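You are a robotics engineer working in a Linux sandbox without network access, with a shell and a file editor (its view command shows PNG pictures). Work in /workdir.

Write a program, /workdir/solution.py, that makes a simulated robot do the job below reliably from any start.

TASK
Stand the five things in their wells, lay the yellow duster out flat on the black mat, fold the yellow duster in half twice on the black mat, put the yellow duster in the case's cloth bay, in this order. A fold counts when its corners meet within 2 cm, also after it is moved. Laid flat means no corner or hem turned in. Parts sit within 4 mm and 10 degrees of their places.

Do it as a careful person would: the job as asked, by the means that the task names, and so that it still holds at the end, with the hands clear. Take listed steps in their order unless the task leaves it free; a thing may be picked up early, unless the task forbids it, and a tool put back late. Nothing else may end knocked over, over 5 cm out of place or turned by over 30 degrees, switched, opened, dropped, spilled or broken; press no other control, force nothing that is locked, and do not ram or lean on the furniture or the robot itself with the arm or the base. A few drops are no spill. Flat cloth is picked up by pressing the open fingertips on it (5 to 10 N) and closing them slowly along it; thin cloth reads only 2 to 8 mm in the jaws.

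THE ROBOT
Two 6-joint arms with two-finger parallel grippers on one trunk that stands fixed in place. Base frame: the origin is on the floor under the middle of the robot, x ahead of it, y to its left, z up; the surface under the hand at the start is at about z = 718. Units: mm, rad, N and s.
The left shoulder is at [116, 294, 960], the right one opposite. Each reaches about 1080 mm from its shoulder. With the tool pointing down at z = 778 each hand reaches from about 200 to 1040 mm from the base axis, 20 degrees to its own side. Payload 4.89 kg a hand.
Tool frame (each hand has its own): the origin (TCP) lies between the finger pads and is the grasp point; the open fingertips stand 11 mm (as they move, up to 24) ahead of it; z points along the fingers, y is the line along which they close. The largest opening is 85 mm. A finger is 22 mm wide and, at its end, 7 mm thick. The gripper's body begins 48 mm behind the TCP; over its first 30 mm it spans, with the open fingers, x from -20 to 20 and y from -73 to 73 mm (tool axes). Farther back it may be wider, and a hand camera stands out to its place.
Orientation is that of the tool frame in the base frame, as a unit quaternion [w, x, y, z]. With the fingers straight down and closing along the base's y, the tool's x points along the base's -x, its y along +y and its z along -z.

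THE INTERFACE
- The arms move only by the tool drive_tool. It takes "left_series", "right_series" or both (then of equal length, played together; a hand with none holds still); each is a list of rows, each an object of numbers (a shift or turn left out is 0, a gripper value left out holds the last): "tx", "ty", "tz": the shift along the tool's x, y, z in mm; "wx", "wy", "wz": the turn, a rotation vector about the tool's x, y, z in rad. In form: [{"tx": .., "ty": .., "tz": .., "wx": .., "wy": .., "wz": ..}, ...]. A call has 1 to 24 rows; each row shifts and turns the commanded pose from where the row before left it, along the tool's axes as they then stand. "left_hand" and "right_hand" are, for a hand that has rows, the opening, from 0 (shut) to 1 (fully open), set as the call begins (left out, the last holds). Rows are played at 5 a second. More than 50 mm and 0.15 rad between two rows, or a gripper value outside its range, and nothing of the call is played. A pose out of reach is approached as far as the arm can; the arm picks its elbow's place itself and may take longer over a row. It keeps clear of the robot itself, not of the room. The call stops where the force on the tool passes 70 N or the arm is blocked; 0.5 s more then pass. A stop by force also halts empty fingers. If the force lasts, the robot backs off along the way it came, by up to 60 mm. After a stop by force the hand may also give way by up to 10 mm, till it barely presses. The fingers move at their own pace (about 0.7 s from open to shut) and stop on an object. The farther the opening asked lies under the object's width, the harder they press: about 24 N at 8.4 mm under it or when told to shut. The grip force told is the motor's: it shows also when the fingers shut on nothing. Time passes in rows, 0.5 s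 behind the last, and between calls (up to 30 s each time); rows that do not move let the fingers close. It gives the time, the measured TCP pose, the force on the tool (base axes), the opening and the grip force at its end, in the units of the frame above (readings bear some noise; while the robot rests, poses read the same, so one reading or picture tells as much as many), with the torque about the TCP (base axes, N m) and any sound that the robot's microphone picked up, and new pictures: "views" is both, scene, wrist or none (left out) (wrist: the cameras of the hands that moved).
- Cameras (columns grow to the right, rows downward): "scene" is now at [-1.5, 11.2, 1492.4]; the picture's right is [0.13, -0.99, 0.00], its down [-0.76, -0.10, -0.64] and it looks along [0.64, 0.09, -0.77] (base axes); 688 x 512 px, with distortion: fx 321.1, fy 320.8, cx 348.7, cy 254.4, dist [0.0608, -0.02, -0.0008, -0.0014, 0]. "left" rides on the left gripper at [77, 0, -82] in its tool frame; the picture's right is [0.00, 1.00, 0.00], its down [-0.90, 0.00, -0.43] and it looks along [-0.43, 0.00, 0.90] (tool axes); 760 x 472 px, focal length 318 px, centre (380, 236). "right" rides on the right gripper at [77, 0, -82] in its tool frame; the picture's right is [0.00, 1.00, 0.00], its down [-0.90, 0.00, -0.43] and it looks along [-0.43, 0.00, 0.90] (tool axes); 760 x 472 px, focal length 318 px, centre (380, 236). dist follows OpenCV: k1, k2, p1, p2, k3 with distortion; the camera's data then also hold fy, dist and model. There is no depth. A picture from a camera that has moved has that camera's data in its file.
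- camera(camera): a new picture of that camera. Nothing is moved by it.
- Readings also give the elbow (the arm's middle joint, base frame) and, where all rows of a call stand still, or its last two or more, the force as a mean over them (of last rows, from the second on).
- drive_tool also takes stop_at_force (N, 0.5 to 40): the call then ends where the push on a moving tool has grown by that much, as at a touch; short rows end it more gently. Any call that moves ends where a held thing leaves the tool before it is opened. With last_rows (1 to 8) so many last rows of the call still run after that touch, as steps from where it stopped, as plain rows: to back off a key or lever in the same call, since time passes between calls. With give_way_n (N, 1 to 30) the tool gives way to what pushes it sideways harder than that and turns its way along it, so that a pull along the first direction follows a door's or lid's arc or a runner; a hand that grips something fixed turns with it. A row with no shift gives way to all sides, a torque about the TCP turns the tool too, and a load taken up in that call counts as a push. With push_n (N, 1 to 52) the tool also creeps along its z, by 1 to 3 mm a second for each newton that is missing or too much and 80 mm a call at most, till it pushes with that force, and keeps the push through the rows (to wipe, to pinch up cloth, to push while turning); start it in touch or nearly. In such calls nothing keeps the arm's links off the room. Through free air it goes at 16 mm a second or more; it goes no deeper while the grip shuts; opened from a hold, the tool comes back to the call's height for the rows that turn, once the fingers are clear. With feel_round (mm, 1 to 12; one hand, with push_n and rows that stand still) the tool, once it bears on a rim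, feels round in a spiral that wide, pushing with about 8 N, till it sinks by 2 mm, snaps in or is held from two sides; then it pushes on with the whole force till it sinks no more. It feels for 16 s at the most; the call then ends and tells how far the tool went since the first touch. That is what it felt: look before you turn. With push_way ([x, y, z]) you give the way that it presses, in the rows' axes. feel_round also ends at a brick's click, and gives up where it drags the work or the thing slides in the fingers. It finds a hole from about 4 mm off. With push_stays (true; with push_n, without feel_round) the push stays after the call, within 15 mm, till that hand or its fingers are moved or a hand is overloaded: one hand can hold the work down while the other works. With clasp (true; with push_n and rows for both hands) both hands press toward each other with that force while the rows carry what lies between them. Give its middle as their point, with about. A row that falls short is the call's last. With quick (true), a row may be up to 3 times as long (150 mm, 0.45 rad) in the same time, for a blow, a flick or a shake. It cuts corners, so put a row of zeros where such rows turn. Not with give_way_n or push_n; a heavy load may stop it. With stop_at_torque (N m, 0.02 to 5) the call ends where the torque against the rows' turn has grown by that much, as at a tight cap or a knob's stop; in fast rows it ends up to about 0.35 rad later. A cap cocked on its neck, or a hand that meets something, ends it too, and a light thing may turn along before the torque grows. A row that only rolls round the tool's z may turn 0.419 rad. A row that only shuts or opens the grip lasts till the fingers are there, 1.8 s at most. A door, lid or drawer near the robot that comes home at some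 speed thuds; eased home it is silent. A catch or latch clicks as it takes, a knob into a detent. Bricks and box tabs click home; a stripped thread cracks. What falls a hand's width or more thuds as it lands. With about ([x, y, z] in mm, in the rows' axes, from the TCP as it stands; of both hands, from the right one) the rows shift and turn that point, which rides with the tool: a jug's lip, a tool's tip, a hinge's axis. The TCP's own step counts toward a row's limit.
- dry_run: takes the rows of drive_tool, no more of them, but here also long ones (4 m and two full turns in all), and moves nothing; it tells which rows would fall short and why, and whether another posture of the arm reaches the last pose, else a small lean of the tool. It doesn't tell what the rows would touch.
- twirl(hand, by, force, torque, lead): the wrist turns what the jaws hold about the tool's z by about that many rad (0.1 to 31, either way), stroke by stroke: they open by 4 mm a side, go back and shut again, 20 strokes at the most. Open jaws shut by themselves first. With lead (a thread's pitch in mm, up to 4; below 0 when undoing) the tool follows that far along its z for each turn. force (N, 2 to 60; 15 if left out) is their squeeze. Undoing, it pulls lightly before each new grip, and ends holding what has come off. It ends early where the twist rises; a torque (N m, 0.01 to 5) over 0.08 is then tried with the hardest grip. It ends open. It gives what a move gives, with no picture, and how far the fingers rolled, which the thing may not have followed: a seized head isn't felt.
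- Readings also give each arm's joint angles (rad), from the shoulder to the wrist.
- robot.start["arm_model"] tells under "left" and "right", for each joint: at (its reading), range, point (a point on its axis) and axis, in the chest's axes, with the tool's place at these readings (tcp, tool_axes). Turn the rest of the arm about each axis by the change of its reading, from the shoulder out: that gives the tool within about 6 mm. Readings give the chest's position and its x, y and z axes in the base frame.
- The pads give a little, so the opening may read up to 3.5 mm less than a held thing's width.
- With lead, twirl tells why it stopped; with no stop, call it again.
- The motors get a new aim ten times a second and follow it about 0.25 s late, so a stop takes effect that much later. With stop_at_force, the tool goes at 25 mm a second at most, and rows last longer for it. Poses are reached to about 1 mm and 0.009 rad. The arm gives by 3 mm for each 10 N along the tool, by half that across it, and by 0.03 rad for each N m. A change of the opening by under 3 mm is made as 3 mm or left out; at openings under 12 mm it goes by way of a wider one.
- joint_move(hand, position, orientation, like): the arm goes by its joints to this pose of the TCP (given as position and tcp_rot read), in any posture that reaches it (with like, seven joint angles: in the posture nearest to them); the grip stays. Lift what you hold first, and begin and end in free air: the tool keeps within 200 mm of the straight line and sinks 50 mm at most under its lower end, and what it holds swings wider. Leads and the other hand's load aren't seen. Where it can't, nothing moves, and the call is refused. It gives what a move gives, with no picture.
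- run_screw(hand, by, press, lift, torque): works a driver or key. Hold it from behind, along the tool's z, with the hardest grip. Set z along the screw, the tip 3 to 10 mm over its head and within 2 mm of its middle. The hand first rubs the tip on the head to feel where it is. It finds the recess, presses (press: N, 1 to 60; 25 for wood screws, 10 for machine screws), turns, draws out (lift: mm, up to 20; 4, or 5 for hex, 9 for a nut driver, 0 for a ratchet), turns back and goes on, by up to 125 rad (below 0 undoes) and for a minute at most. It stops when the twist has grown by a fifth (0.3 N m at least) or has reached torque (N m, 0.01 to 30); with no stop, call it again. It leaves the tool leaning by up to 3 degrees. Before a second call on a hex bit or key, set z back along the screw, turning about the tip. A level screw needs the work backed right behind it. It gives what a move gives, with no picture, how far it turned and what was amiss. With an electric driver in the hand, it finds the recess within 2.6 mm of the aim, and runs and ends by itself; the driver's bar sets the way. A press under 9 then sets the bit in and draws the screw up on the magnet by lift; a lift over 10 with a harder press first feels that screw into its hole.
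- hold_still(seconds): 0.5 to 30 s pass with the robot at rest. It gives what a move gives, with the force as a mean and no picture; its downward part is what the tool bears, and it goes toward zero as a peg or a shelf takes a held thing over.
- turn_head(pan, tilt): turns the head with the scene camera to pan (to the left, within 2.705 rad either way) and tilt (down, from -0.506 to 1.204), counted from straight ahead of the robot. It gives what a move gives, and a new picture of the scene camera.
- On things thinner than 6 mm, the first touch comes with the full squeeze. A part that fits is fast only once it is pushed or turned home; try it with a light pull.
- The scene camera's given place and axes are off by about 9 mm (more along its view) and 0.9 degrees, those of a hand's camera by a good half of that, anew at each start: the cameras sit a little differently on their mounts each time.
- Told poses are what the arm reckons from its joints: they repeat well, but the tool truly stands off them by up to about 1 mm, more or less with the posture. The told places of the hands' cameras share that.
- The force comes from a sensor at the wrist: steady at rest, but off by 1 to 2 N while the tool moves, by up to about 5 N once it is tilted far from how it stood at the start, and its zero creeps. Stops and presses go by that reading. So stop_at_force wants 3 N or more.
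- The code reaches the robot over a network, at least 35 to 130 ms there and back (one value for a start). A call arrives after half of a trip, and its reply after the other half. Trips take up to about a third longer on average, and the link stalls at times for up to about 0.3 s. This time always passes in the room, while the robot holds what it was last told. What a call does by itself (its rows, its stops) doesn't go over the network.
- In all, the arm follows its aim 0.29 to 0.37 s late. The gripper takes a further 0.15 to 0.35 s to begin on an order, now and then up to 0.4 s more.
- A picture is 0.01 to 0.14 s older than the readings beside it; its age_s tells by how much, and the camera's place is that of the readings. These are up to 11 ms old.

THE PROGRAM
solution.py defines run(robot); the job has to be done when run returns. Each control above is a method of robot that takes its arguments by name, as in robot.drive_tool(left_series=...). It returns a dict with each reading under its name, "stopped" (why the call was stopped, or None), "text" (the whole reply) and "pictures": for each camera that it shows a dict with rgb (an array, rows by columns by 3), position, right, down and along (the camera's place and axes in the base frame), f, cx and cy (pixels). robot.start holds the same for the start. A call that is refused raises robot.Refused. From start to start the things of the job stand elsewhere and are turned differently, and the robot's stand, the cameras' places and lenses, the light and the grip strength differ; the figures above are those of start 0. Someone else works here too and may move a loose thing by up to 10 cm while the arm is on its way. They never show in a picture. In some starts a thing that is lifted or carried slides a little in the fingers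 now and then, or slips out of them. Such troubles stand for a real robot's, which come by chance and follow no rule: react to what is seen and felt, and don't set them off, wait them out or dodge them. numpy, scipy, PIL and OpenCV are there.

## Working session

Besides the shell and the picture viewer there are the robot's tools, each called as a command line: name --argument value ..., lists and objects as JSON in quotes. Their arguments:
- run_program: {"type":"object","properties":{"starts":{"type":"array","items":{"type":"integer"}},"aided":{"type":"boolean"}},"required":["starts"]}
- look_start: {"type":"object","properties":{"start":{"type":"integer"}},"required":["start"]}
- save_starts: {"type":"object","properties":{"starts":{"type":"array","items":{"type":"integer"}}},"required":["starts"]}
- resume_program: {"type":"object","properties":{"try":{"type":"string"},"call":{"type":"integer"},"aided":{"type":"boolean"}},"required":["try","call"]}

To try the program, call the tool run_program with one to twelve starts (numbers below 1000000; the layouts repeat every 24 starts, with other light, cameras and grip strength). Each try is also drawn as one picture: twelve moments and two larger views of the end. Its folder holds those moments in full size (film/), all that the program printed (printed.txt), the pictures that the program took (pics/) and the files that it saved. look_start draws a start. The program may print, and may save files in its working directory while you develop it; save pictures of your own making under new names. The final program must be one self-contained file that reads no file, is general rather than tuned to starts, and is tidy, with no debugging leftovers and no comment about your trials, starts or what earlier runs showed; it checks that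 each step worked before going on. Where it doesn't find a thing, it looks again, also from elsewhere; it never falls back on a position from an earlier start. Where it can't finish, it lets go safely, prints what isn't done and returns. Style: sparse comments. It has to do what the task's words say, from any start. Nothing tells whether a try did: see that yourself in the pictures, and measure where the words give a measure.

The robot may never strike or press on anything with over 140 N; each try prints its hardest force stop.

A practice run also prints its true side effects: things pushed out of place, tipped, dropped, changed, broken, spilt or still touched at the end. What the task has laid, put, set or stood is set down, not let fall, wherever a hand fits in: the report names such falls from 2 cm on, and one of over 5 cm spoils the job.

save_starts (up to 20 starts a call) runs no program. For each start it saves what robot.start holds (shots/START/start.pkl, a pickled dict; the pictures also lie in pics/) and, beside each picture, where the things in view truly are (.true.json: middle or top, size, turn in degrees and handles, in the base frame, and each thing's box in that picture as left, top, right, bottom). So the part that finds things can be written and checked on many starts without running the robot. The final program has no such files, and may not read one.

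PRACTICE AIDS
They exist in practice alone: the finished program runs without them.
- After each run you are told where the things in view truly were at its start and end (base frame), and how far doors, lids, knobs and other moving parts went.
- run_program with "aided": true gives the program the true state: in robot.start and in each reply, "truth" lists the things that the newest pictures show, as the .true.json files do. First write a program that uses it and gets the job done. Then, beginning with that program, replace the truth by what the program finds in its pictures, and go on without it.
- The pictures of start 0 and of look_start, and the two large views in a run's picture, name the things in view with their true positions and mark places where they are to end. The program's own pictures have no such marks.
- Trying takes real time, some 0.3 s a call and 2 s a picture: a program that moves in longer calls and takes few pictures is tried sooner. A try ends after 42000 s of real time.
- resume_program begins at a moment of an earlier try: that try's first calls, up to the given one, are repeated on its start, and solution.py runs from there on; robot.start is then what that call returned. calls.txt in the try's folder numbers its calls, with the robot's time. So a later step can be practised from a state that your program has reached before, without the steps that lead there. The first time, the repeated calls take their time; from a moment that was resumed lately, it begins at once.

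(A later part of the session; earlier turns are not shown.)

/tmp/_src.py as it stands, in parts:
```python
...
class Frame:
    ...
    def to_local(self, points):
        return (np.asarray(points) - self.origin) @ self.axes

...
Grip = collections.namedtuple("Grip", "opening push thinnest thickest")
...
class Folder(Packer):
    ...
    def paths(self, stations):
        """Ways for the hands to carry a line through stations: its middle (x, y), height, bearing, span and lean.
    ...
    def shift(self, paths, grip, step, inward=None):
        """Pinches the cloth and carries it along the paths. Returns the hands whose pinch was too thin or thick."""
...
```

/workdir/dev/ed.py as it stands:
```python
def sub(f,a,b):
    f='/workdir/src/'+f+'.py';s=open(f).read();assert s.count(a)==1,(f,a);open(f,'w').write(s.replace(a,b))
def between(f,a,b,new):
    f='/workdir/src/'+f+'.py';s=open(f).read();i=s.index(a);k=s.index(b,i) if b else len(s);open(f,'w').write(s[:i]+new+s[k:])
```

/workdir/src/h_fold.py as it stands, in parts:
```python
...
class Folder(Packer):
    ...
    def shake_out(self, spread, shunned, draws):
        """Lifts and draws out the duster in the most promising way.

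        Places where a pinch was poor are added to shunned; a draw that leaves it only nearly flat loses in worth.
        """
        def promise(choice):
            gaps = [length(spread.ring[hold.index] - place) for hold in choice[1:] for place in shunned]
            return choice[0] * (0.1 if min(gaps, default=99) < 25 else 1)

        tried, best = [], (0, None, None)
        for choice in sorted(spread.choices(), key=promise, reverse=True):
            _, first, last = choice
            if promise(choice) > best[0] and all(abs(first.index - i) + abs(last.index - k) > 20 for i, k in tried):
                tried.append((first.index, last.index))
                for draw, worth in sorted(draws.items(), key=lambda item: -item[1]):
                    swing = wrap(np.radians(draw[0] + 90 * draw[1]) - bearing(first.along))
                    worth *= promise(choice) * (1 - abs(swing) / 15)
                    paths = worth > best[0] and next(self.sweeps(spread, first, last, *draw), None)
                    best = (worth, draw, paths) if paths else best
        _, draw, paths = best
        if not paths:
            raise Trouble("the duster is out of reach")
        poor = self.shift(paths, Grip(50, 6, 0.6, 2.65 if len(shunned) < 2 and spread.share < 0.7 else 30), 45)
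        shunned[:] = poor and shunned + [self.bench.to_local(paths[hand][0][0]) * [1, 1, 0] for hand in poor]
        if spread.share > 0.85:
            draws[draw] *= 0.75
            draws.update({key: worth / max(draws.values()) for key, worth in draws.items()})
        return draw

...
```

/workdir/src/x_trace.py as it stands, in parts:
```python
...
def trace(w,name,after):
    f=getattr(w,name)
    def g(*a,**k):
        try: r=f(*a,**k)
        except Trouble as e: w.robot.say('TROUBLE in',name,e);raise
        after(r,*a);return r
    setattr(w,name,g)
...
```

run_program --starts '[119,107,100,2005,2021,1001,1002,1004,1006,1008,2013,2016]' --aided true

```text
start 119: the program ran to its end; ended at 2584 s after 1008 calls; force stops 0; side effects: none; picture: runs/037_start119/film.png
truly, at the start (base frame, mm): brass slide middle [865.0, 809.0, 743.0], turned -103.0 degrees; fret paste tin middle [773.0, 630.0, 745.0], turned -133.0 degrees; pocket tuner middle [662.0, 612.0, 744.0], turned -35.0 degrees; gloss cleaner bottle middle [748.0, 551.0, 768.0], turned 166.0 degrees; string oil bottle middle [618.0, 515.0, 759.0], turned 108.0 degrees; yellow duster middle [649.0, 183.0, 731.0], its own corners [[601.0, 102.0, 714.0], [660.0, 188.0, 716.0], [744.0, 272.0, 714.0], [647.0, 107.0, 718.0]], 28% lying open; black mat top [592.0, 158.0, 714.0], turned 51.0 degrees; case's cloth bay top [847.0, 421.0, 730.0], turned -129.0 degrees; coiled lead middle [892.0, -91.0, 1274.0], turned -129.0 degrees; coiled lead middle [914.0, -223.0, 1124.0], turned -39.0 degrees
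truly, at the end (base frame, mm): brass slide middle [928.0, 542.0, 767.0], turned -163.0 degrees; pocket tuner middle [902.0, 613.0, 760.0], turned 51.0 degrees; yellow duster middle [625.0, 200.0, 725.0], its own corners [[550.0, 255.0, 714.0], [672.0, 361.0, 734.0], [654.0, 265.0, 716.0], [584.0, 92.0, 714.0]], 50% lying open; black mat top [592.0, 158.0, 714.0], turned 51.0 degrees; case's cloth bay top [847.0, 421.0, 730.0], turned -129.0 degrees; care case job board middle [845.0, 512.0, 719.0], turned -129.0 degrees; care case middle [891.0, 476.0, 741.0], turned -129.0 degrees
Looking again: something has been moved.
Traceback (most recent call last):
  File "solution.py", line 1800, in run
    trace_cloth(w);w.fold_and_stow();print('DONE')
                   ~~~~~~~~~~~~~~~^^
  File "solution.py", line 1737, in fold_and_stow
    raise Trouble("the duster won't lie flat" if made < 0 else "the duster won't stay folded")
<run_path>.Trouble: the duster won't lie flat

start 107: the program ran to its end; ended at 2186 s after 863 calls; force stops 0; side effects: none; picture: runs/037_start107/film.png
truly, at the start (base frame, mm): brass slide middle [749.0, 698.0, 759.0], turned 139.0 degrees; fret paste tin middle [741.0, 602.0, 761.0], turned -162.0 degrees; pocket tuner middle [574.0, 479.0, 764.0], turned -37.0 degrees; gloss cleaner bottle middle [692.0, 657.0, 772.0], turned -143.0 degrees; string oil bottle middle [813.0, 781.0, 755.0], turned 9.0 degrees; yellow duster middle [584.0, 224.0, 746.0], its own corners [[509.0, 204.0, 730.0], [591.0, 231.0, 735.0], [735.0, 244.0, 730.0], [543.0, 126.0, 730.0]], 32% lying open; black mat top [519.0, 198.0, 729.0], turned 42.0 degrees; case's cloth bay top [812.0, 418.0, 746.0], turned -138.0 degrees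; coiled lead middle [777.0, -95.0, 1289.0], turned -138.0 degrees; coiled lead middle [777.0, -229.0, 1139.0], turned -48.0 degrees
truly, at the end (base frame, mm): brass slide middle [912.0, 524.0, 783.0], turned 125.0 degrees; fret paste tin middle [965.0, 572.0, 773.0], turned 127.0 degrees; pocket tuner middle [897.0, 601.0, 776.0], turned -138.0 degrees; gloss cleaner bottle middle [1017.0, 516.0, 796.0], turned -163.0 degrees; string oil bottle middle [966.0, 469.0, 787.0], turned -166.0 degrees; yellow duster middle [825.0, 424.0, 751.0], its own corners [[830.0, 327.0, 752.0], [831.0, 314.0, 747.0], [837.0, 314.0, 747.0], [827.0, 328.0, 753.0]], 27% lying open; black mat top [519.0, 198.0, 729.0], turned 42.0 degrees; case's cloth bay top [812.0, 418.0, 746.0], turned -138.0 degrees; care case job board middle [826.0, 508.0, 735.0], turned -138.0 degrees; care case middle [864.0, 465.0, 757.0], turned -138.0 degrees; coiled lead middle [777.0, -229.0, 1139.0], turned -48.0 degrees
truly, parts that move: cassette winder crank turns from 0 (shut) to 360 (open) degrees: -0 at the start, -0 to -0 on the way, -0 at the end
Looking again: the slide slipped from the fingers.
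DONE

start 100: the program ran to its end; ended at 1209 s after 462 calls; force stops 0; side effects: none; picture: runs/037_start100/film.png
truly, at the start (base frame, mm): brass slide middle [885.0, 351.0, 760.0], turned -29.0 degrees; fret paste tin middle [1073.0, 366.0, 758.0], turned 80.0 degrees; pocket tuner middle [745.0, 300.0, 765.0], turned -163.0 degrees; gloss cleaner bottle middle [1024.0, 271.0, 784.0], turned -139.0 degrees; string oil bottle middle [942.0, 285.0, 776.0], turned -109.0 degrees; yellow duster middle [510.0, 85.0, 750.0], its own corners [[417.0, 64.0, 731.0], [510.0, 69.0, 731.0], [616.0, 48.0, 731.0], [456.0, 26.0, 731.0]], 27% lying open; black mat top [459.0, 91.0, 730.0], turned 5.0 degrees; case's cloth bay top [825.0, 92.0, 747.0], turned -175.0 degrees; coiled lead middle [490.0, -298.0, 1290.0], turned -175.0 degrees; coiled lead middle [410.0, -406.0, 1140.0], turned -85.0 degrees
truly, at the end (base frame, mm): brass slide middle [969.0, 118.0, 784.0], turned -50.0 degrees; fret paste tin middle [1038.0, 124.0, 774.0], turned 21.0 degrees; pocket tuner middle [1001.0, 187.0, 777.0], turned -174.0 degrees; gloss cleaner bottle middle [1048.0, 49.0, 796.0], turned -149.0 degrees; string oil bottle middle [978.0, 42.0, 788.0], turned -128.0 degrees; yellow duster middle [831.0, 94.0, 751.0], its own corners [[766.0, 168.0, 764.0], [751.0, 147.0, 757.0], [744.0, 156.0, 749.0], [744.0, 157.0, 748.0]], 27% lying open; black mat top [459.0, 91.0, 730.0], turned 5.0 degrees; case's cloth bay top [825.0, 92.0, 747.0], turned -175.0 degrees; coiled lead middle [410.0, -406.0, 1140.0], turned -85.0 degrees; coiled lead middle [490.0, -298.0, 1290.0], turned -175.0 degrees; care case job board middle [889.0, 157.0, 736.0],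 turned -175.0 degrees; care case middle [895.0, 99.0, 758.0], turned -175.0 degrees
truly, parts that move: cassette winder crank turns from 0 (shut) to 360 (open) degrees: -0 at the start, -0 to -0 on the way, -0 at the end
Looking again: something has been moved.
Looking again: there is no free way for the hands.
DONE

start 2005: the program ran to its end; ended at 1313 s after 520 calls; force stops 0; side effects: none; picture: runs/037_start2005/film.png
truly, at the start (base frame, mm): brass slide middle [819.0, 769.0, 770.0], turned 144.0 degrees; fret paste tin middle [664.0, 574.0, 760.0], turned 18.0 degrees; pocket tuner middle [774.0, 643.0, 763.0], turned -24.0 degrees; gloss cleaner bottle middle [706.0, 699.0, 770.0], turned -59.0 degrees; string oil bottle middle [569.0, 562.0, 762.0], turned -159.0 degrees; yellow duster middle [561.0, 217.0, 747.0], its own corners [[486.0, 166.0, 729.0], [570.0, 226.0, 729.0], [679.0, 254.0, 729.0], [530.0, 159.0, 734.0]], 28% lying open; black mat top [519.0, 210.0, 728.0], turned 44.0 degrees; case's cloth bay top [806.0, 438.0, 745.0], turned -136.0 degrees; coiled lead middle [788.0, -210.0, 1138.0], turned -46.0 degrees; coiled lead middle [784.0, -76.0, 1288.0], turned -136.0 degrees
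truly, at the end (base frame, mm): brass slide middle [902.0, 547.0, 782.0], turned 124.0 degrees; fret paste tin middle [954.0, 596.0, 772.0], turned 17.0 degrees; pocket tuner middle [885.0, 622.0, 775.0], turned 44.0 degrees; gloss cleaner bottle middle [1008.0, 542.0, 794.0], turned -59.0 degrees; string oil bottle middle [957.0, 493.0, 786.0], turned 180.0 degrees; yellow duster middle [812.0, 444.0, 749.0], its own corners [[829.0, 350.0, 756.0], [804.0, 351.0, 751.0], [804.0, 337.0, 747.0], [805.0, 336.0, 746.0]], 26% lying open; black mat top [519.0, 210.0, 728.0], turned 44.0 degrees; case's cloth bay top [806.0, 438.0, 745.0], turned -136.0 degrees; care case job board middle [816.0, 529.0, 734.0], turned -136.0 degrees; care case middle [856.0, 487.0, 756.0], turned -136.0 degrees
DONE

start 2021: the program ran to its end; ended at 3179 s after 1219 calls; force stops 0; side effects: none; picture: runs/037_start2021/film.png
truly, at the start (base frame, mm): brass slide middle [967.0, 554.0, 757.0], turned 26.0 degrees; fret paste tin middle [946.0, 464.0, 759.0], turned 176.0 degrees; pocket tuner middle [780.0, 257.0, 762.0], turned -132.0 degrees; gloss cleaner bottle middle [814.0, 308.0, 781.0], turned -123.0 degrees; string oil bottle middle [762.0, 201.0, 773.0], turned -153.0 degrees; yellow duster middle [765.0, -43.0, 746.0], its own corners [[704.0, -86.0, 728.0], [774.0, -32.0, 728.0], [891.0, 5.0, 728.0], [735.0, -96.0, 739.0]], 27% lying open; black mat top [696.0, -54.0, 727.0], turned 47.0 degrees; case's cloth bay top [970.0, 189.0, 744.0], turned -133.0 degrees
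truly, at the end (base frame, mm): brass slide middle [1060.0, 302.0, 781.0], turned 22.0 degrees; fret paste tin middle [1109.0, 354.0, 771.0], turned 116.0 degrees; pocket tuner middle [1040.0, 377.0, 774.0], turned -133.0 degrees; gloss cleaner bottle middle [779.0, 258.0, 781.0], turned -123.0 degrees; string oil bottle middle [1119.0, 251.0, 785.0], turned 76.0 degrees; yellow duster middle [740.0, -127.0, 736.0], its own corners [[857.0, -130.0, 731.0], [895.0, -189.0, 728.0], [709.0, 22.0, 730.0], [707.0, -89.0, 734.0]], 42% lying open; black mat top [696.0, -54.0, 727.0], turned 47.0 degrees; case's cloth bay top [970.0, 189.0, 744.0], turned -133.0 degrees; coiled lead middle [987.0, -459.0, 1137.0], turned -43.0 degrees
truly, parts that move: cassette winder crank turns from 0 (shut) to 360 (open) degrees: -0 at the start, -0 to -0 on the way, -0 at the end
Looking again: the tuner slipped from the fingers.
Looking again: what is left can't be reached.
Looking again: what is left can't be reached.
Looking again: what is left can't be reached.
Looking again: what is left can't be reached.
Looking again: what is left can't be reached.
Looking again: what is left can't be reached.
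PACK not in its well: cleaner
Traceback (most recent call last):
  File "solution.py", line 1800, in run
    trace_cloth(w);w.fold_and_stow();print('DONE')
                   ~~~~~~~~~~~~~~~^^
  File "solution.py", line 1737, in fold_and_stow
    raise Trouble("the duster won't lie flat" if made < 0 else "the duster won't stay folded")
<run_path>.Trouble: the duster won't lie flat

start 1001: the program ran to its end; ended at 2554 s after 1045 calls; force stops 0; side effects: none; picture: runs/037_start1001/film.png
truly, at the start (base frame, mm): brass slide middle [779.0, 551.0, 742.0], turned -147.0 degrees; fret paste tin middle [922.0, 663.0, 733.0], turned -52.0 degrees; pocket tuner middle [1009.0, 586.0, 735.0], turned 62.0 degrees; gloss cleaner bottle middle [799.0, 447.0, 767.0], turned -53.0 degrees; string oil bottle middle [689.0, 276.0, 758.0], turned 177.0 degrees; yellow duster middle [698.0, 50.0, 729.0], its own corners [[658.0, -31.0, 713.0], [695.0, 66.0, 713.0], [793.0, 137.0, 713.0], [730.0, -39.0, 713.0]], 31% lying open; black mat top [650.0, 16.0, 712.0], turned 51.0 degrees; case's cloth bay top [903.0, 281.0, 729.0], turned -129.0 degrees; plectrum middle [655.0, 892.0, 752.0], turned -90.0 degrees
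truly, at the end (base frame, mm): gloss cleaner bottle middle [1089.0, 412.0, 779.0], turned -63.0 degrees; yellow duster middle [681.0, -24.0, 724.0], its own corners [[595.0, 56.0, 713.0], [741.0, -61.0, 713.0], [730.0, -67.0, 713.0], [570.0, 90.0, 713.0]], 30% lying open; black mat top [650.0, 16.0, 712.0], turned 51.0 degrees; case's cloth bay top [903.0, 281.0, 729.0], turned -129.0 degrees; care case job board middle [901.0, 372.0, 718.0], turned -129.0 degrees
truly, parts that move: cassette winder crank turns from 0 (shut) to 360 (open) degrees: -0 at the start, -0 to -0 on the way, -0 at the end
Looking again: the tuner slipped from the fingers.
Traceback (most recent call last):
  File "solution.py", line 1800, in run
    trace_cloth(w);w.fold_and_stow();print('DONE')
                   ~~~~~~~~~~~~~~~^^
  File "solution.py", line 1737, in fold_and_stow
    raise Trouble("the duster won't lie flat" if made < 0 else "the duster won't stay folded")
<run_path>.Trouble: the duster won't lie flat

start 1002: the program ran to its end; ended at 2489 s after 997 calls; force stops 0; side effects: none; picture: runs/037_start1002/film.png
truly, at the start (base frame, mm): brass slide middle [931.0, 609.0, 764.0], turned -31.0 degrees; fret paste tin middle [773.0, 580.0, 754.0], turned -134.0 degrees; pocket tuner middle [757.0, 481.0, 757.0], turned 110.0 degrees; gloss cleaner bottle middle [658.0, 453.0, 777.0], turned -144.0 degrees; string oil bottle middle [719.0, 406.0, 768.0], turned -63.0 degrees; yellow duster middle [637.0, 159.0, 739.0], its own corners [[566.0, 115.0, 723.0], [645.0, 170.0, 723.0], [772.0, 181.0, 723.0], [613.0, 62.0, 723.0]], 32% lying open; black mat top [601.0, 121.0, 722.0], turned 45.0 degrees; case's cloth bay top [883.0,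 356.0, 739.0], turned -135.0 degrees; coiled lead middle [881.0, -293.0, 1132.0], turned -45.0 degrees; coiled lead middle [874.0, -159.0, 1282.0], turned -135.0 degrees
truly, at the end (base frame, mm): string oil bottle middle [1033.0, 415.0, 780.0], turned -14.0 degrees; yellow duster middle [627.0, 124.0, 725.0], its own corners [[404.0, 124.0, 723.0], [621.0, 324.0, 740.0], [839.0, 133.0, 734.0], [626.0, -94.0, 723.0]], 97% lying open; black mat top [601.0, 121.0, 722.0], turned 45.0 degrees; case's cloth bay top [883.0, 356.0, 739.0], turned -135.0 degrees; care case job board middle [891.0, 446.0, 728.0], turned -135.0 degrees; care case middle [932.0, 405.0, 750.0], turned -135.0 degrees
Traceback (most recent call last):
  File "solution.py", line 1800, in run
    trace_cloth(w);w.fold_and_stow();print('DONE')
                   ~~~~~~~~~~~~~~~^^
  File "solution.py", line 1737, in fold_and_stow
    raise Trouble("the duster won't lie flat" if made < 0 else "the duster won't stay folded")
<run_path>.Trouble: the duster won't lie flat

start 1004: the program ran to its end; ended at 2659 s after 1098 calls; force stops 0; side effects: care paste on the floor; picture: runs/037_start1004/film.png
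truly, at the start (base frame, mm): brass slide middle [800.0, 314.0, 753.0], turned -4.0 degrees; fret paste tin middle [601.0, 205.0, 739.0], turned 129.0 degrees; pocket tuner middle [958.0, 420.0, 734.0], turned 104.0 degrees; gloss cleaner bottle middle [706.0, 256.0, 765.0], turned 116.0 degrees; string oil bottle middle [832.0, 416.0, 757.0], turned 126.0 degrees; yellow duster middle [593.0, -109.0, 729.0], its own corners [[521.0, -150.0, 712.0], [598.0, -107.0, 712.0], [731.0, -65.0, 712.0], [578.0, -207.0, 712.0]], 30% lying open; black mat top [574.0, -140.0, 711.0], turned 47.0 degrees; case's cloth bay top [848.0, 103.0, 728.0], turned -133.0 degrees; care case job board middle [854.0, 194.0, 717.0], turned -133.0 degrees; coiled lead middle [855.0, -411.0, 1271.0], turned -133.0 degrees
truly, at the end (base frame, mm): brass slide middle [939.0, 218.0, 765.0], turned -15.0 degrees; pocket tuner middle [917.0, 292.0, 758.0], turned 47.0 degrees; gloss cleaner bottle middle [1044.0, 218.0, 777.0], turned 106.0 degrees; string oil bottle middle [996.0, 167.0, 769.0], turned 118.0 degrees; yellow duster middle [856.0, 106.0, 732.0], its own corners [[754.0, 91.0, 733.0], [759.0, 104.0, 739.0], [745.0, 98.0, 729.0], [748.0, 97.0, 732.0]], 26% lying open; black mat top [574.0, -140.0, 711.0], turned 47.0 degrees; case's cloth bay top [848.0, 103.0, 728.0], turned -133.0 degrees; care case middle [896.0, 155.0, 739.0], turned -133.0 degrees; care case job board middle [854.0, 194.0, 717.0], turned -133.0 degrees; coiled lead middle [867.0, -545.0, 1121.0], turned -43.0 degrees; coiled lead middle [855.0, -411.0, 1271.0], turned -133.0 degrees
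truly, parts that move: cassette winder crank turns from 0 (shut) to 360 (open) degrees: -0 at the start, -0 to -0 on the way, -0 at the end
Looking again: the tin slipped from the fingers.
Looking again: what is left can't be reached.
Looking again: what is left can't be reached.
Looking again: what is left can't be reached.
Looking again: something has been moved.
Looking again: what is left can't be reached.
Looking again: what is left can't be reached.
Looking again: what is left can't be reached.
Looking again: what is left can't be reached.
Looking again: what is left can't be reached.
Looking again: what is left can't be reached.
Looking again: what is left can't be reached.
PACK not in its well: tin
DONE

start 1006: the program ran to its end; ended at 2633 s after 1043 calls; force stops 0; side effects: none; picture: runs/037_start1006/film.png
truly, at the start (base frame, mm): brass slide middle [817.0, 674.0, 757.0], turned 73.0 degrees; fret paste tin middle [695.0, 428.0, 759.0], turned 113.0 degrees; pocket tuner middle [921.0, 661.0, 762.0], turned 13.0 degrees; gloss cleaner bottle middle [778.0, 503.0, 782.0], turned 126.0 degrees; yellow duster middle [580.0, 124.0, 746.0], its own corners [[522.0, 69.0, 728.0], [581.0, 136.0, 730.0], [696.0, 191.0, 728.0], [562.0, 54.0, 728.0]], 29% lying open; black mat top [595.0, 128.0, 727.0], turned 45.0 degrees; case's cloth bay top [876.0, 363.0, 744.0], turned -135.0 degrees; coiled lead middle [867.0, -151.0, 1288.0], turned -135.0 degrees; coiled lead middle [874.0, -285.0, 1138.0], turned -45.0 degrees
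truly, at the end (base frame, mm): yellow duster middle [602.0, 123.0, 730.0], its own corners [[608.0, -94.0, 738.0], [391.0, 127.0, 743.0], [598.0, 345.0, 730.0], [752.0, 109.0, 730.0]], 96% lying open; black mat top [595.0, 128.0, 727.0], turned 45.0 degrees; care case job board middle [884.0, 454.0, 733.0], turned -135.0 degrees; care case middle [928.0, 416.0, 755.0], turned -135.0 degrees
truly, parts that move: cassette winder crank turns from 0 (shut) to 360 (open) degrees: -0 at the start, -0 to -0 on the way, -0 at the end
Looking again: something has been moved.
Traceback (most recent call last):
  File "solution.py", line 1800, in run
    trace_cloth(w);w.fold_and_stow();print('DONE')
                   ~~~~~~~~~~~~~~~^^
  File "solution.py", line 1737, in fold_and_stow
    raise Trouble("the duster won't lie flat" if made < 0 else "the duster won't stay folded")
<run_path>.Trouble: the duster won't lie flat

start 1008: the program ran to its end; ended at 2642 s after 1021 calls; force stops 0; side effects: none; picture: runs/037_start1008/film.png
truly, at the start (base frame, mm): brass slide middle [732.0, 296.0, 764.0], turned -53.0 degrees; fret paste tin middle [839.0, 545.0, 754.0], turned -25.0 degrees; pocket tuner middle [684.0, 355.0, 757.0], turned -10.0 degrees; gloss cleaner bottle middle [836.0, 437.0, 776.0], turned -57.0 degrees; string oil bottle middle [755.0, 453.0, 768.0], turned 154.0 degrees; yellow duster middle [658.0, 19.0, 739.0], its own corners [[586.0, -24.0, 723.0], [665.0, 39.0, 723.0], [799.0, 54.0, 723.0], [643.0, -82.0, 723.0]], 31% lying open; black mat top [631.0, 11.0, 722.0], turned 49.0 degrees; case's cloth bay top [895.0, 266.0, 739.0], turned -131.0 degrees; coiled lead middle [940.0, -381.0, 1132.0], turned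 -41.0 degrees
truly, at the end (base frame, mm): brass slide middle [981.0, 383.0, 776.0], turned -5.0 degrees; fret paste tin middle [1028.0, 436.0, 766.0], turned -5.0 degrees; pocket tuner middle [956.0, 456.0, 769.0], turned 49.0 degrees; gloss cleaner bottle middle [1087.0, 388.0, 788.0], turned -78.0 degrees; string oil bottle middle [1041.0, 335.0, 780.0], turned 145.0 degrees; yellow duster middle [667.0, -20.0, 732.0], its own corners [[672.0, -44.0, 724.0], [832.0, -115.0, 731.0], [722.0, 11.0, 723.0], [487.0, 97.0, 730.0]], 61% lying open; black mat top [631.0, 11.0, 722.0], turned 49.0 degrees; coiled lead middle [940.0, -381.0, 1132.0], turned -41.0 degrees
Traceback (most recent call last):
  File "solution.py", line 1800, in run
    trace_cloth(w);w.fold_and_stow();print('DONE')
                   ~~~~~~~~~~~~~~~^^
  File "solution.py", line 1737, in fold_and_stow
    raise Trouble("the duster won't lie flat" if made < 0 else "the duster won't stay folded")
<run_path>.Trouble: the duster won't lie flat

start 2013: the program ran to its end; ended at 901 s after 390 calls; force stops 0; side effects: none; picture: runs/037_start2013/film.png
truly, at the start (base frame, mm): brass slide middle [898.0, 610.0, 764.0], turned -149.0 degrees; fret paste tin middle [603.0, 427.0, 749.0], turned -18.0 degrees; pocket tuner middle [954.0, 676.0, 743.0], turned 29.0 degrees; gloss cleaner bottle middle [793.0, 587.0, 776.0], turned -112.0 degrees; string oil bottle middle [742.0, 537.0, 768.0], turned 43.0 degrees; yellow duster middle [609.0, 67.0, 738.0], its own corners [[575.0, -16.0, 723.0], [602.0, 87.0, 723.0], [706.0, 148.0, 723.0], [647.0, -24.0, 723.0]], 30% lying open; black mat top [605.0, 84.0, 722.0], turned 50.0 degrees; case's cloth bay top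 [864.0, 344.0, 739.0], turned -130.0 degrees
truly, at the end (base frame, mm): brass slide middle [947.0, 462.0, 776.0], turned -98.0 degrees; fret paste tin middle [992.0, 518.0, 766.0], turned -110.0 degrees; pocket tuner middle [921.0, 536.0, 769.0], turned -130.0 degrees; gloss cleaner bottle middle [1053.0, 469.0, 788.0], turned -132.0 degrees; string oil bottle middle [1008.0, 416.0, 780.0], turned 23.0 degrees; yellow duster middle [871.0, 354.0, 744.0], its own corners [[797.0, 371.0, 752.0], [806.0, 383.0, 764.0], [761.0, 336.0, 740.0], [765.0, 332.0, 741.0]], 26% lying open; black mat top [605.0, 84.0, 722.0], turned 50.0 degrees; case's cloth bay top [864.0, 343.0, 739.0], turned -130.0 degrees; care case middle [909.0, 397.0, 750.0], turned -130.0 degrees; care case job board middle [864.0, 434.0, 728.0], turned -130.0 degrees
truly, parts that move: cassette winder crank turns from 0 (shut) to 360 (open) degrees: -0 at the start, -0 to -0 on the way, -0 at the end
Looking again: the tuner was missed.
DONE

start 2016: the program ran to its end; ended at 752 s after 317 calls; force stops 0; side effects: none; picture: runs/037_start2016/film.png
truly, at the start (base frame, mm): brass slide middle [732.0, 296.0, 764.0], turned -53.0 degrees; fret paste tin middle [839.0, 545.0, 754.0], turned -25.0 degrees; pocket tuner middle [684.0, 355.0, 757.0], turned -10.0 degrees; gloss cleaner bottle middle [836.0, 437.0, 777.0], turned -57.0 degrees; string oil bottle middle [755.0, 453.0, 768.0], turned 154.0 degrees; yellow duster middle [658.0, 19.0, 739.0], its own corners [[586.0, -24.0, 723.0], [665.0, 39.0, 723.0], [799.0, 54.0, 723.0], [643.0, -82.0, 723.0]], 31% lying open; black mat top [631.0, 11.0, 722.0], turned 49.0 degrees; case's cloth bay top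 [895.0, 266.0, 739.0], turned -131.0 degrees
truly, at the end (base frame, mm): brass slide middle [981.0, 384.0, 776.0], turned -4.0 degrees; fret paste tin middle [1028.0, 438.0, 766.0], turned -5.0 degrees; pocket tuner middle [957.0, 458.0, 769.0], turned 49.0 degrees; gloss cleaner bottle middle [1086.0, 388.0, 789.0], turned -77.0 degrees; string oil bottle middle [1041.0, 335.0, 780.0], turned 133.0 degrees; yellow duster middle [898.0, 273.0, 744.0], its own corners [[788.0, 267.0, 744.0], [794.0, 261.0, 750.0], [796.0, 252.0, 748.0], [804.0, 269.0, 751.0]], 26% lying open; black mat top [631.0, 11.0, 722.0], turned 49.0 degrees; case's cloth bay top [895.0, 266.0, 739.0], turned -131.0 degrees; care case middle [941.0, 319.0, 750.0], turned -131.0 degrees; care case job board middle [897.0, 357.0, 728.0], turned -131.0 degrees
truly, parts that move: cassette winder crank turns from 0 (shut) to 360 (open) degrees: -0 at the start, -0 to -0 on the way, -0 at the end
DONE
```

```bash
cd /workdir && python - <<'E'
exec(open('dev/ed.py').read())
sub('h_fold','''        poor = self.shift(paths, Grip(50, 6, 0.6, 2.65 if len(shunned) < 2 and spread.share < 0.7 else 30), 45)
        shunned[:] = poor and shunned + [self.bench.to_local(paths[hand][0][0]) * [1, 1, 0] for hand in poor]
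''','''        grip = Grip(50, 6, 0.6, 2.65 if len(shunned) < 2 and spread.share < 0.7 else 30)
        before, places = list(shunned), {hand: self.bench.to_local(paths[hand][0][0]) * [1, 1, 0] for hand in paths}
        shunned += places.values()
        poor = self.shift(paths, grip, 45)
        shunned[:] = poor and before + [places[hand] for hand in poor]
''')
s=open('dev/ct.sh').read()
s=s.replace('''o=('slant' if '(False,)' in p else 'edge')+''.join(re.findall(r'\\((\\d+), (\\d+), \\(',p)[0] if '(0.6' in p else '')''',"o=p.split()[1].upper().replace('FOLD_','')")
open('dev/ct.sh','w').write(s)
E
dev/ct.sh '037_*'
```

```text
037_start100:  #1:28 <1.6>W #2:21 <0.0>W #3:22 <2.6>N #4:39 <2.9>W #5:40 <2.6>W #6:46 {229 TROUBLE in send there is no free way for the hands} {229 TROUBLE in pinch there is no free way for the hands} {229 TROUBLE in shake_out there is no free way for the hands} #7:45 <2.6,1.9>N #8:96 <1.9,2.6>S #9:98F0 s9 t17 <2.6,2.6>FOLD #10:51F1 s4 M11 <3.2,6.1>AGAIN #11:26FN s11 M34 <1.9>N #12:34 <2.6>W #13:41 <2.6,2.6>N #14:98F0 s6 t16 <2.6,2.6>FOLD #15:51F1 s6 M12 <8.0,9.6>AGAIN #16:25F2 s6 M24 <3.5>STOW #17:26F2 s7 M29 end t1209/2440
037_start1001:  #1:30 <2.3>N #2:50 <4.4,2.3>S #3:51 <2.3>W #4:71 <2.3,2.3>S #5:79 <2.3,2.3>S #6:100F0 s5 t10 <2.3,2.3>FOLD #7:52F1 s5 M8 <2.3,6.0>AGAIN #8:25FN s11 M28 <0.0>N #9:25FN s12 M28 <2.1>N #10:35 <4.7,2.9>W #11:34 <5.7>W #12:49FN s13 M22 <2.9,4.7>N #13:48 <2.3,4.4>N #14:50F1 s9 M15 <3.1,2.3>S #15:49F1 s10 M13 <4.7,4.4>N #16:49F1 s11 M11 <6.0,5.2>S #17:50F1 s6 M10 <3.6,2.1>N #18:46 <5.7,2.9>S #19:49FN s12 M16 <2.3,2.1>N #20:53 <3.6,1.3>S #21:52 <6.0,2.1>S #22:52 <6.8,2.1>S #23:48F1 s8 M102 <5.7,2.1>N #24:46FN s14 M118 <2.3,2.3>S #25:38 <2.3>W #26:53 <2.3,2.9>S #27:51 <2.3,2.3>S #28:57 <2.3,2.1>N #29:89 <2.9,2.3>S #30:98F0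 s8 t21 <2.9,2.9>FOLD #31:51F1 s4 M20 <3.6,9.1>AGAIN #32:27FN s10 M42 <4.4>W #33:27 <1.6>W #34:25FN s10 M36 <2.1>W #35:39 <1.6>N #36:50 <2.3>N #37:36 <2.3,2.3>W #38:93 <2.3,2.3>N #39:98 <2.3,2.3>W #40:98F0 s9 t15 <4.7,2.9>FOLD #41:51F1 s4 M12 <3.9,4.4>AGAIN #42:26F2 s5 M17 <9.6>STOW #43:25FN s11 M20 <2.3>N #44:31 <2.1,5.7>W #45:30 <2.3,0.0>W end t2554/4626
037_start1002:  #1:31 <2.9>N #2:32 <1.6>N #3:51 <2.9>W #4:52 <1.9>W #5:53 <2.4,2.4>N #6:61 <2.4,2.4>S #7:76FN s10 M239 <2.4,2.4>S #8:99F0 s5 t16 <2.9,2.4>FOLD #9:51F1 s4 M5 <11.5,6.8>AGAIN #10:30FN s16 M166 <1.9>N #11:31 <3.6>W #12:30 <3.1>W #13:31 <2.4>W #14:35 <2.4>N #15:48 <2.4,2.4>S #16:96 <2.4,2.4>N #17:99 <2.4,2.4>W #18:99 <2.4,2.4>N #19:98FN s13 t19 <2.4,2.4>S #20:99F0 s7 t14 <2.9,2.4>FOLD #21:51F1 s3 M17 <5.5,6.8>AGAIN #22:26FN s10 M35 <10.8>N #23:25FN s11 M37 <2.9>N #24:26FN s11 M37 <3.1>W #25:23 <4.0>W #26:23 <2.4>W #27:46 <2.4,2.4>N #28:99FN s10 t21 <2.4,2.4>N #29:99F0 s9 t21 <2.9,2.4>FOLD #30:51F1 s6 M17 <10.8,5.5>AGAIN #31:29FN s16 M121 <2.4>W #32:55 <2.4,2.4>N #33:70 <2.4,2.9>S #34:97FN s13 t16 <2.9,2.4>N #35:98FN s10 t22 <2.9,2.4>S #36:98 <2.4,2.4>W #37:97F0 s6 t18 <2.9,2.4>FOLD #38:50F1 s4 M20 <3.6,6.8>AGAIN #39:26FN s14 M38 <9.6>N #40:26 <4.0>N #41:26FN s13 M54 <9.6>N #42:30 <2.4>N #43:44 <1.9,1.6>S #44:94 <2.4,1.9>S #45:98FN s14 t18 <3.6,2.4>w end t2489/4685
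037_start1004:  #1:30 <2.4>N #2:44 <2.4>W #3:49 <0.0,2.8>S #4:46 <2.4>N #5:53 <2.4>W #6:53 <2.4>N #7:49 <2.4>W #8:53 <2.4>N #9:52 <2.4,2.8>S #10:54 <2.4,2.4>S #11:98F0 s5 t14 <2.8,2.4>FOLD #12:51F1 s3 M6 <5.6,4.9>AGAIN #13:27FN s13 M38 <4.5>W #14:27 <2.1>W #15:43 <3.1,2.8>N #16:43 <2.4,2.4>N #17:81 <2.4,2.4>S #18:98F0 s5 t10 <2.8,2.4>FOLD #19:51F1 s5 M5 <5.9,5.6>AGAIN #20:26F2 s7 M16 <3.1>STOW #21:25F2 s6 M18 end t2659/3562
037_start1006:  #1:29 <2.1>N #2:41 <2.4>W #3:38 <2.4,2.4>S #4:97FN s10 t17 <2.1,2.4>N #5:99F0 s6 t16 <2.7,2.4>FOLD #6:51F1 s5 M8 <2.7,6.0>AGAIN #7:27FN s17 M35 <3.3>W #8:27 <1.5>W #9:52 <3.3,2.4>S #10:50 <2.7>W #11:51 <2.1>N #12:39 <2.4>W #13:49 <2.1,2.7>S #14:45 {424 STOP row 1 (left hand): the held thing left the tool; the comman [0.8,} <2.1,2.1>S #15:32 <2.4>N #16:49 <2.4,2.1>S #17:69 <2.1,2.4>S #18:93 <2.4,2.4>W #19:95 <2.4,2.4>N #20:96 <2.4,2.1>S #21:98F0 s4 t13 <2.4,2.4>FOLD #22:51F1 s4 M18 <9.9,5.1>AGAIN #23:31FN s20 M146 <2.4>W #24:42 <2.1,2.4>S #25:98FN s14 t17 <2.4,2.4>N #26:98FN s11 t21 <2.4,2.4>S #27:99FN s14 t18 <2.4,2.4>W #28:97FN s10 t22 <2.4,2.4>w #29:101FN s10 t23 <2.4,2.4>N #30:76 <2.4,2.4>W #31:85 <2.4,2.4>W #32:88 <2.4,2.4>s #33:66 <2.4,2.4>W #34:99F0 s7 t17 <2.4,2.7>FOLD #35:51F1 s5 M13 <4.5,4.8>AGAIN #36:27FN s13 M28 <3.9>W #37:26 <3.3>N #38:26FN s14 M30 <3.3>W #39:23 <2.7>N #40:23 <2.7>N #41:24 <2.7>N #42:42 <3.6,2.4>W #43:40 <2.4,2.1>S #44:38 <2.4>N #45:60 <2.4,2.4>N end t2633/4782
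037_start1008:  #1:31 <2.3>N #2:47 <3.3,2.3>S #3:47 <3.3>W #4:48 <2.3,2.3>S #5:89 <2.3,2.3>S #6:100F0 s4 t9 <4.0,2.6>FOLD #7:51F1 s3 M5 <2.3,6.9>AGAIN #8:32FN s28 M212 <2.6>W #9:46 <3.3,2.6>S #10:45 {303 STOP row 1 (right hand): the held thing left the tool; the comma [1.3,} <3.3,0.0>S #11:45 <2.3>N #12:43 <2.3>W #13:66 <2.3,2.3>S #14:81 <2.3,2.3>N #15:76FN s12 M264 <2.3,2.6>S #16:98F0 s6 t18 <2.6,4.3>FOLD #17:53FN s10 M38 <2.3,2.3>S #18:100F0 s6 t16 <2.6,3.6>FOLD #19:51F1 s4 M5 <10.6,7.3>AGAIN #20:33FN s31 M167 <2.3>W #21:40 <3.3,2.3>S #22:41 <3.3,3.3>S #23:40 <2.3>N #24:41 <11.2,2.3>W #25:40 <2.3>N #26:48 <2.6,2.6>W #27:60 <2.3,2.3>S #28:83FN s12 t30 <2.3,2.3>W #29:98FN s10 t16 <2.3,2.3>N #30:98FN s10 t17 <2.3,2.3>W #31:98F0 s6 t19 <2.6,3.3>FOLD #32:52F1 s5 M24 <6.3,5.9>AGAIN #33:27FN s8 M30 {770 STOP row 3 (left hand): the held thing left the tool; the comman [0.7,} <2.0>W #34:29 <2.0>N #35:47 <2.3,2.3>S #36:76 <2.6,2.3>S #37:96FN s10 t19 <2.3,2.3>W #38:98F0 s7 t19 <3.3,2.6>FOLD #39:51F1 s4 M24 <3.3,7.6>AGAIN #40:27FN s14 M44 <4.3>W #41:25 <4.0>W #42:25FN s12 M40 <2.0>N #43:48 <2.3>W #44:50 <2.3>N #45:44 <2.6>N end t2642/4927
037_start107:  #1:32 <2.3,3.2>N #2:31 <2.3>N #3:48 <2.3,2.9>W #4:49 <2.9>N #5:50 <2.3,2.3>W #6:48 <2.3,2.3>N #7:74 <2.0,2.3>W #8:96 <2.3,2.3>N #9:99FN s11 t32 <2.3,2.3>W #10:100F0 s9 t28 <2.3,2.3>FOLD #11:51F1 s4 M8 <6.4,6.7>AGAIN #12:24FN s4 M10 <9.9>W #13:25F2 s4 M10 <3.5,6.1>n #14:24F2 s6 M12 <3.5>N #15:25FN s11 M59 <5.2>N #16:24FN s10 M57 <6.4>N #17:24FN s9 M61 <2.9>W #18:24 <2.3>N #19:45 <2.3>W #20:44 <2.3>W #21:60 <2.3,2.3>N #22:63 <2.9,2.3>S #23:67 <2.3,2.3>S #24:97F0 s7 t15 <6.1,2.3>FOLD #25:90FN s7 t17 <2.3,2.9>N #26:99F0 s6 t13 <2.3,2.9>FOLD #27:51F1 s5 M8 <5.2,12.5>AGAIN #28:30FN s16 M139 <2.9>N #29:29 <2.3>N #30:63 <2.3>W #31:59 <2.3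,2.3>S #32:97FN s11 t16 <2.3,2.3>N #33:98FN s10 t13 <2.3,2.9>W #34:98F0 s8 t15 <2.9,2.3>FOLD #35:51F1 s4 M10 <5.2,4.3>AGAIN #36:25F2 s10 M16 <4.1>STOW #37:26F2 s11 M18 end t2186/4064
037_start119:  #1:28 <2.1>N #2:49 <2.4,2.4> {141 SHORT right hand out of reach, approached as far as the arm can: row 1} {142 STOP row 2 (left hand): the arm was blocked (arm near the other  [0.0,} {143 STOP row 2 (left hand): the arm was blocked (arm near the other  [0.0,} {144 STOP row 2 (left hand): the arm was blocked (arm near the other  [0.0,} {146 STOP row 1 (left hand): the arm was blocked (arm near the other  [0.1,}n #3:43 <2.4>W #4:45 <2.4>N #5:49 <2.4,2.7>S #6:52 <2.4>W #7:55 <2.4,2.4>N #8:72 <2.4,2.4>S #9:98F0 s5 t15 <2.7,2.7>FOLD #10:52F1 s10 M16 <2.4,2.4>AGAIN #11:37FN s10 M190 <2.1>W #12:51 <8.1,2.4>S #13:50 <2.7,2.4>S #14:51 <2.7,2.4>S #15:63 <2.4,2.4>S #16:98FN s12 t18 <2.4,2.4>N #17:99FN s12 t16 <2.4,2.4>S #18:100FN s10 t16 <2.7,2.4>W #19:100F0 s8 t24 <2.7,2.7>FOLD #20:51F1 s5 M19 <3.6,5.7>AGAIN #21:30FN s29 M158 <2.4>W #22:51 <2.4,2.4>S #23:90FN s7 t24 <2.4,2.4>N #24:98F0 s6 t19 <2.7,3.3>FOLD #25:51F1 s4 M26 <2.7,5.1>AGAIN #26:27FN s7 M39 <2.1>N #27:30 <3.3>N #28:30 <6.0>N #29:30 <3.6>N #30:37 <11.7>W #31:39 <2.4>N #32:68 <2.4,2.4>S #33:96FN s8 t21 <2.4,2.7>N #34:99FN s10 t21 <2.4,2.7>S #35:99 <2.4,2.4>W #36:99FN s10 t22 <2.4,2.4>w #37:100FN s13 t18 <2.4,3.9>n #38:99 <2.7,2.4>S #39:99FN s9 t18 <2.7,2.4>n #40:87FN s8 t30 <2.4,2.4>S #41:82 <2.1,2.4>W #42:100FN s13 t17 <2.4,2.1>w #43:100F0 s7 t16 <2.7,2.4>FOLD #44:49F1 s6 M15 <2.7,9.3>AGAIN #45:27FN s15 M28 <2.1>W end t2584/4753
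037_start2005:  #1:27 <1.9>N #2:50 <2.3,2.3>W #3:98F0 s6 t14 <2.7,2.3>FOLD #4:51F1 s9 M17 <10.3,3.0>AGAIN #5:26FN s12 M44 <1.5>N #6:52 <2.3,2.3>S #7:74FN s10 M229 <2.3,2.3>S #8:98FN s14 t31 <2.3,2.3>S #9:99FN s13 t31 <2.3,2.3>N #10:100F0 s4 t20 <2.7,2.3>FOLD #11:51F1 s5 M16 <7.2,2.7>AGAIN #12:30FN s19 M165 <2.3>N #13:42 <10.3>W #14:43 <2.7>W #15:46 <1.5>W #16:43 <2.3,1.5>S #17:81FN s6 t20 <2.3,2.3>N #18:97F0 s8 t16 <2.7,2.3>FOLD #19:51F1 s4 M13 <7.2,4.2>AGAIN #20:25F2 s6 M20 <2.7>STOW #21:26F2 s7 M30 end t1312/2737
037_start2013:  #1:31 <2.3>N #2:49 <3.9,2.3>S #3:50 <2.3>W #4:64 <2.3,2.3>S #5:66 <2.3,2.3>S #6:82FN s5 t20 <2.7,2.3>S #7:99F0 s5 t12 <2.3,2.3>FOLD #8:51F1 s5 M6 <3.9,3.9>AGAIN #9:26F2 s9 M17 <6.2>STOW #10:25F2 s6 M69 end t900/1722
037_start2016:  #1:31 <2.4>N #2:40 <0.7,2.4> {157 STOP row 3 (left hand): the held thing left the tool; the comman [39.8}S #3:59 <2.4,2.4>W #4:75 <2.4,2.7>N #5:99F0 s6 t11 <6.5,2.7>FOLD #6:94FN s7 t18 <2.7,2.4>N #7:99F0 s9 t19 <2.4,2.7>FOLD #8:51F1 s6 M4 <6.8,4.8>AGAIN #9:26F2 s5 M14 <3.1>STOW #10:26F2 s9 M19 end t751/1564
037_start2021:  #1:27 <2.0>s #2:46 <2.3,2.3>W #3:79 <2.3,2.0>w #4:85 <2.9,2.0>n #5:78 <2.3,2.3>w #6:101F0 s4 t15 <2.3,2.3>FOLD #7:51F1 s4 M13 <3.5,6.1>AGAIN #8:26FN s13 M21 <2.9>W #9:25FN s12 M22 <2.3>W #10:45 <2.3,2.0>n #11:99F0 s4 t17 <2.3,2.9>FOLD #12:51F1 s6 M7 <2.3,4.1>AGAIN #13:31FN s34 M158 <2.3>W #14:45 <2.3,2.3>n #15:90FN s6 t31 <2.3,2.3>n #16:100F0 s5 t17 <2.3,2.3>W #17:100F0 s7 t13 <2.3,2.3>FOLD #18:51F1 s5 M13 <9.9,4.9>AGAIN #19:29FN s12 M97 <2.9>N #20:29FN s12 M96 <0.0>W #21:29FN s13 M99 <2.9>W #22:57 <2.9,2.0>n #23:57 <2.3>N #24:69 <2.3,2.9>N #25:70 <2.3>N #26:43 <2.3>W #27:53 <2.3,0.0>n #28:52 <2.3,2.0>n #29:55 <2.3,2.3>W #30:95 <2.3,2.3>w #31:88 {938 STOP row 1 (right hand): the held thing left the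 tool; the comma [0.5,} <2.3,1.7>n #32:73 <2.3,2.3>w #33:100F0 s8 t21 <2.9,2.3>FOLD #34:51F1 s4 M6 <2.3,4.9>AGAIN #35:26FN s15 M30 <2.9>W #36:25FN s14 M24 <3.5>N #37:25F2 s10 M28 <3.5>W #38:22 <3.2>W #39:22 <2.9>W #40:22 <4.1>W #41:48FN s7 M3 <3.5,2.3>N #42:47FN s6 M15 <10.7>W #43:48FN s7 M13 <3.2>N #44:34 <9.6>W #45:34 <2.0>N end t3179/5523
```

```bash
cd /workdir && cat dev/z2.py && python - <<'E'
import glob,re,ast,numpy as np
for d in sorted(glob.glob('runs/037_*')):
    L=[l.split(None,2)[2].strip() for l in open(d+'/trace.txt')]
    for i,p in enumerate(L):
        if p.startswith('fold fold_again'):
            pin=[q for q in L[:i] if q.startswith('pinch')][-1];car=[q for q in L[:i] if q.startswith('carry')][-1]
            nx=next(q for q in L[i:] if q.startswith('cloth'))
            m=re.match(r'cloth (\d+) (\S+) area (\S+) stray (\S+) (\[.*?\]) (.*)',nx);T=ast.literal_eval(m[6])
            P=ast.literal_eval(pin[6:]);C=ast.literal_eval(car[6:])
            c=np.array(T[0]);h=min(C,key=lambda x:np.linalg.norm(np.array(x[1])[:2]-np.median(c,0)[:2]))
            print(d[14:],m[1],[(x[0],x[2]) for x in P],h[0],(c-[*h[1][:2],0]).tolist(),T[3][1])
E
```

```text
exec(open('/workdir/dev/lib.py').read())
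# z2.py cols scale half run:k ...
cols,k,half=int(sys.argv[1]),float(sys.argv[2]),int(sys.argv[3]);ims=[]
for a in sys.argv[4:]:
    run,n=a.split(':');run=run.replace('_','_start')
    for name,V,F,white,T in logs2(run):
        if name==a:
            C=F.to_local(T['own_corners']);m=F.to_local(T['centre']);v=V()[min(1,len(V())-1)]
            t=np.arange(-half,half,1/k);im=v.sample(v.rgb.astype(np.float32),F.grid(m[0]+t,m[1]-t,5))
            im=np.uint8(np.clip((im-60)*255/(np.percentile(im[...,0],99)-60),0,255))[...,::-1].copy()
            for i,c in enumerate(C):
                u=(int((c[0]-m[0]+half)*k),int((m[1]-c[1]+half)*k));cv2.circle(im,u,3,[(0,0,255),(255,0,0),(255,0,255),(255,255,0)][i],-1)
            cv2.putText(im,a+' z'+str(C[:,2].round().astype(int)),(3,13),0,.45,(255,255,255));ims.append(im)
while len(ims)%cols: ims.append(ims[0]*0)
cv2.imwrite('/workdir/dev/m1.png',np.vstack([np.hstack(ims[i:i+cols]) for i in range(0,len(ims),cols)]))
100 11 [('l', 3.2), ('r', 6.1)] l [[26, -11, 23], [24, -6, 4], [29, -20, 1], [12, -33, 1]] 33.7
100 16 [('l', 8.0), ('r', 9.6)] l [[26, -15, 23], [22, -5, 8], [30, -14, 1], [18, -20, 1]] 23.9
1001 8 [('l', 2.3), ('r', 6.0)] l [[21, -16, 7], [7, 1, 5], [26, -11, 5], [19, -24, 1]] 27.9
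1001 32 [('l', 3.6), ('r', 9.1)] l [[13, -12, 7], [14, -7, 38], [23, -34, 7], [23, -30, 7]] 42.3
1001 42 [('l', 3.9), ('r', 4.4)] l [[26, -5, 8], [19, -2, 9], [24, -16, 17], [24, -11, 4]] 16.9
1002 10 [('l', 11.5), ('r', 6.8)] l [[56, 59, 1], [-76, 111, 7], [23, -22, 1], [39, 9, 10]] 165.9
1002 22 [('l', 5.5), ('r', 6.8)] l [[35, -13, 9], [25, -12, 26], [22, -37, 1], [18, -32, 3]] 35.4
1002 31 [('l', 10.8), ('r', 5.5)] l [[34, -9, 6], [54, 60, 14], [-62, 65, 7], [20, -11, 3]] 120.9
1002 39 [('l', 3.6), ('r', 6.8)] l [[34, -17, 5], [26, -10, 30], [21, -35, 1], [20, -30, 3]] 38.4
1004 13 [('l', 5.6), ('r', 4.9)] l [[13, -45, 1], [13, -43, 2], [26, -10, 2], [29, -17, 16]] 38.0
1004 20 [('l', 5.9), ('r', 5.6)] l [[27, -14, 4], [28, -17, 5], [24, -29, 1], [25, -23, 6]] 16.1
1006 7 [('l', 2.7), ('r', 6.0)] l [[10, -47, 2], [17, -32, 16], [28, -17, 3], [28, -18, 5]] 35.2
1006 23 [('l', 9.9), ('r', 5.1)] l [[-81, 51, 18], [18, -11, 15], [37, 6, 5], [61, 81, 2]] 145.9
1006 36 [('l', 4.5), ('r', 4.8)] l [[17, -42, 2], [18, -31, 11], [21, -16, 6], [23, -16, 11]] 27.6
1008 8 [('l', 2.3), ('r', 6.9)] l [[67, 110, 2], [-109, 140, 11], [14, -19, 5], [28, -22, 5]] 212.1
1008 20 [('l', 10.6), ('r', 7.3)] l [[18, -17, 2], [37, 10, 2], [67, 115, 2], [-95, 105, 17]] 166.8
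1008 33 [('l', 6.3), ('r', 5.9)] l [[23, -33, 2], [10, -21, 3], [3, -13, 12], [22, -14, 24]] 29.8
1008 40 [('l', 3.3), ('r', 7.6)] l [[19, -36, 2], [25, -3, 30], [31, -10, 2], [19, -30, 9]] 43.6
107 12 [('l', 6.4), ('r', 6.7)] r [[21, 18, 1], [24, 14, 9], [19, 12, 3], [24, 10, 2]] 9.5
107 28 [('l', 5.2), ('r', 12.5)] r [[33, -4, 3], [15, 14, 1], [-83, -79, 8], [55, -71, 1]] 138.8
107 36 [('l', 5.2), ('r', 4.3)] r [[26, 12, 3], [23, 19, 1], [18, 26, 1], [27, 14, 4]] 15.9
119 11 [('l', 2.4), ('r', 2.4)] l [[-92, 84, 14], [35, 0, 18], [25, -41, 7], [51, 147, 5]] 190.3
119 21 [('l', 3.6), ('r', 5.7)] l [[23, -13, 1], [24, 25, 1], [43, 95, 1], [-109, 56, 18]] 158.0
119 26 [('l', 2.7), ('r', 5.1)] l [[19, -29, 10], [28, 9, 13], [4, -9, 3], [21, -20, 5]] 39.3
119 45 [('l', 2.7), ('r', 9.3)] l [[30, -9, 8], [27, -15, 19], [30, -28, 3], [46, -5, 9]] 28.5
2005 5 [('l', 10.3), ('r', 3.0)] r [[16, 35, 1], [26, 5, 30], [21, -5, 20], [17, 27, 5]] 44.1
2005 12 [('l', 7.2), ('r', 2.7)] r [[56, -73, 1], [35, -15, 1], [18, 15, 1], [-93, -106, 3]] 165.0
2005 20 [('l', 7.2), ('r', 4.2)] r [[25, 18, 20], [19, 6, 9], [29, 15, 1], [22, 20, 1]] 19.7
2013 9 [('l', 3.9), ('r', 3.9)] l [[27, -17, 2], [29, -18, 3], [20, -32, 2], [21, -25, 3]] 16.8
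2016 9 [('l', 6.8), ('r', 4.8)] l [[21, -28, 6], [25, -20, 6], [24, -15, 7], [25, -19, 16]] 14.4
2021 8 [('l', 3.5), ('r', 6.1)] l [[14, -17, 10], [16, -27, 2], [29, -11, 5], [12, -12, 9]] 21.4
2021 13 [('l', 2.3), ('r', 4.1)] r [[60, -24, 2], [47, -79, 9], [10, -128, 12], [-98, -34, 5]] 158.4
2021 19 [('l', 9.9), ('r', 4.9)] l [[-42, 61, 10], [51, 47, 3], [32, -2, 9], [12, -15, 2]] 96.6
2021 35 [('l', 2.3), ('r', 4.9)] l [[30, -15, 7], [15, -28, 10], [26, -12, 32], [23, -5, 15]] 30.0
```

```bash
cd /workdir && python dev/z2.py 4 1.5 120 037_100:11 037_1001:8 037_1001:32 037_1002:22 037_1004:13 037_1006:7 037_1008:40 037_107:12 037_2016:9 037_2005:5 037_1002:10 037_2013:10
```

```text
(no output)
```

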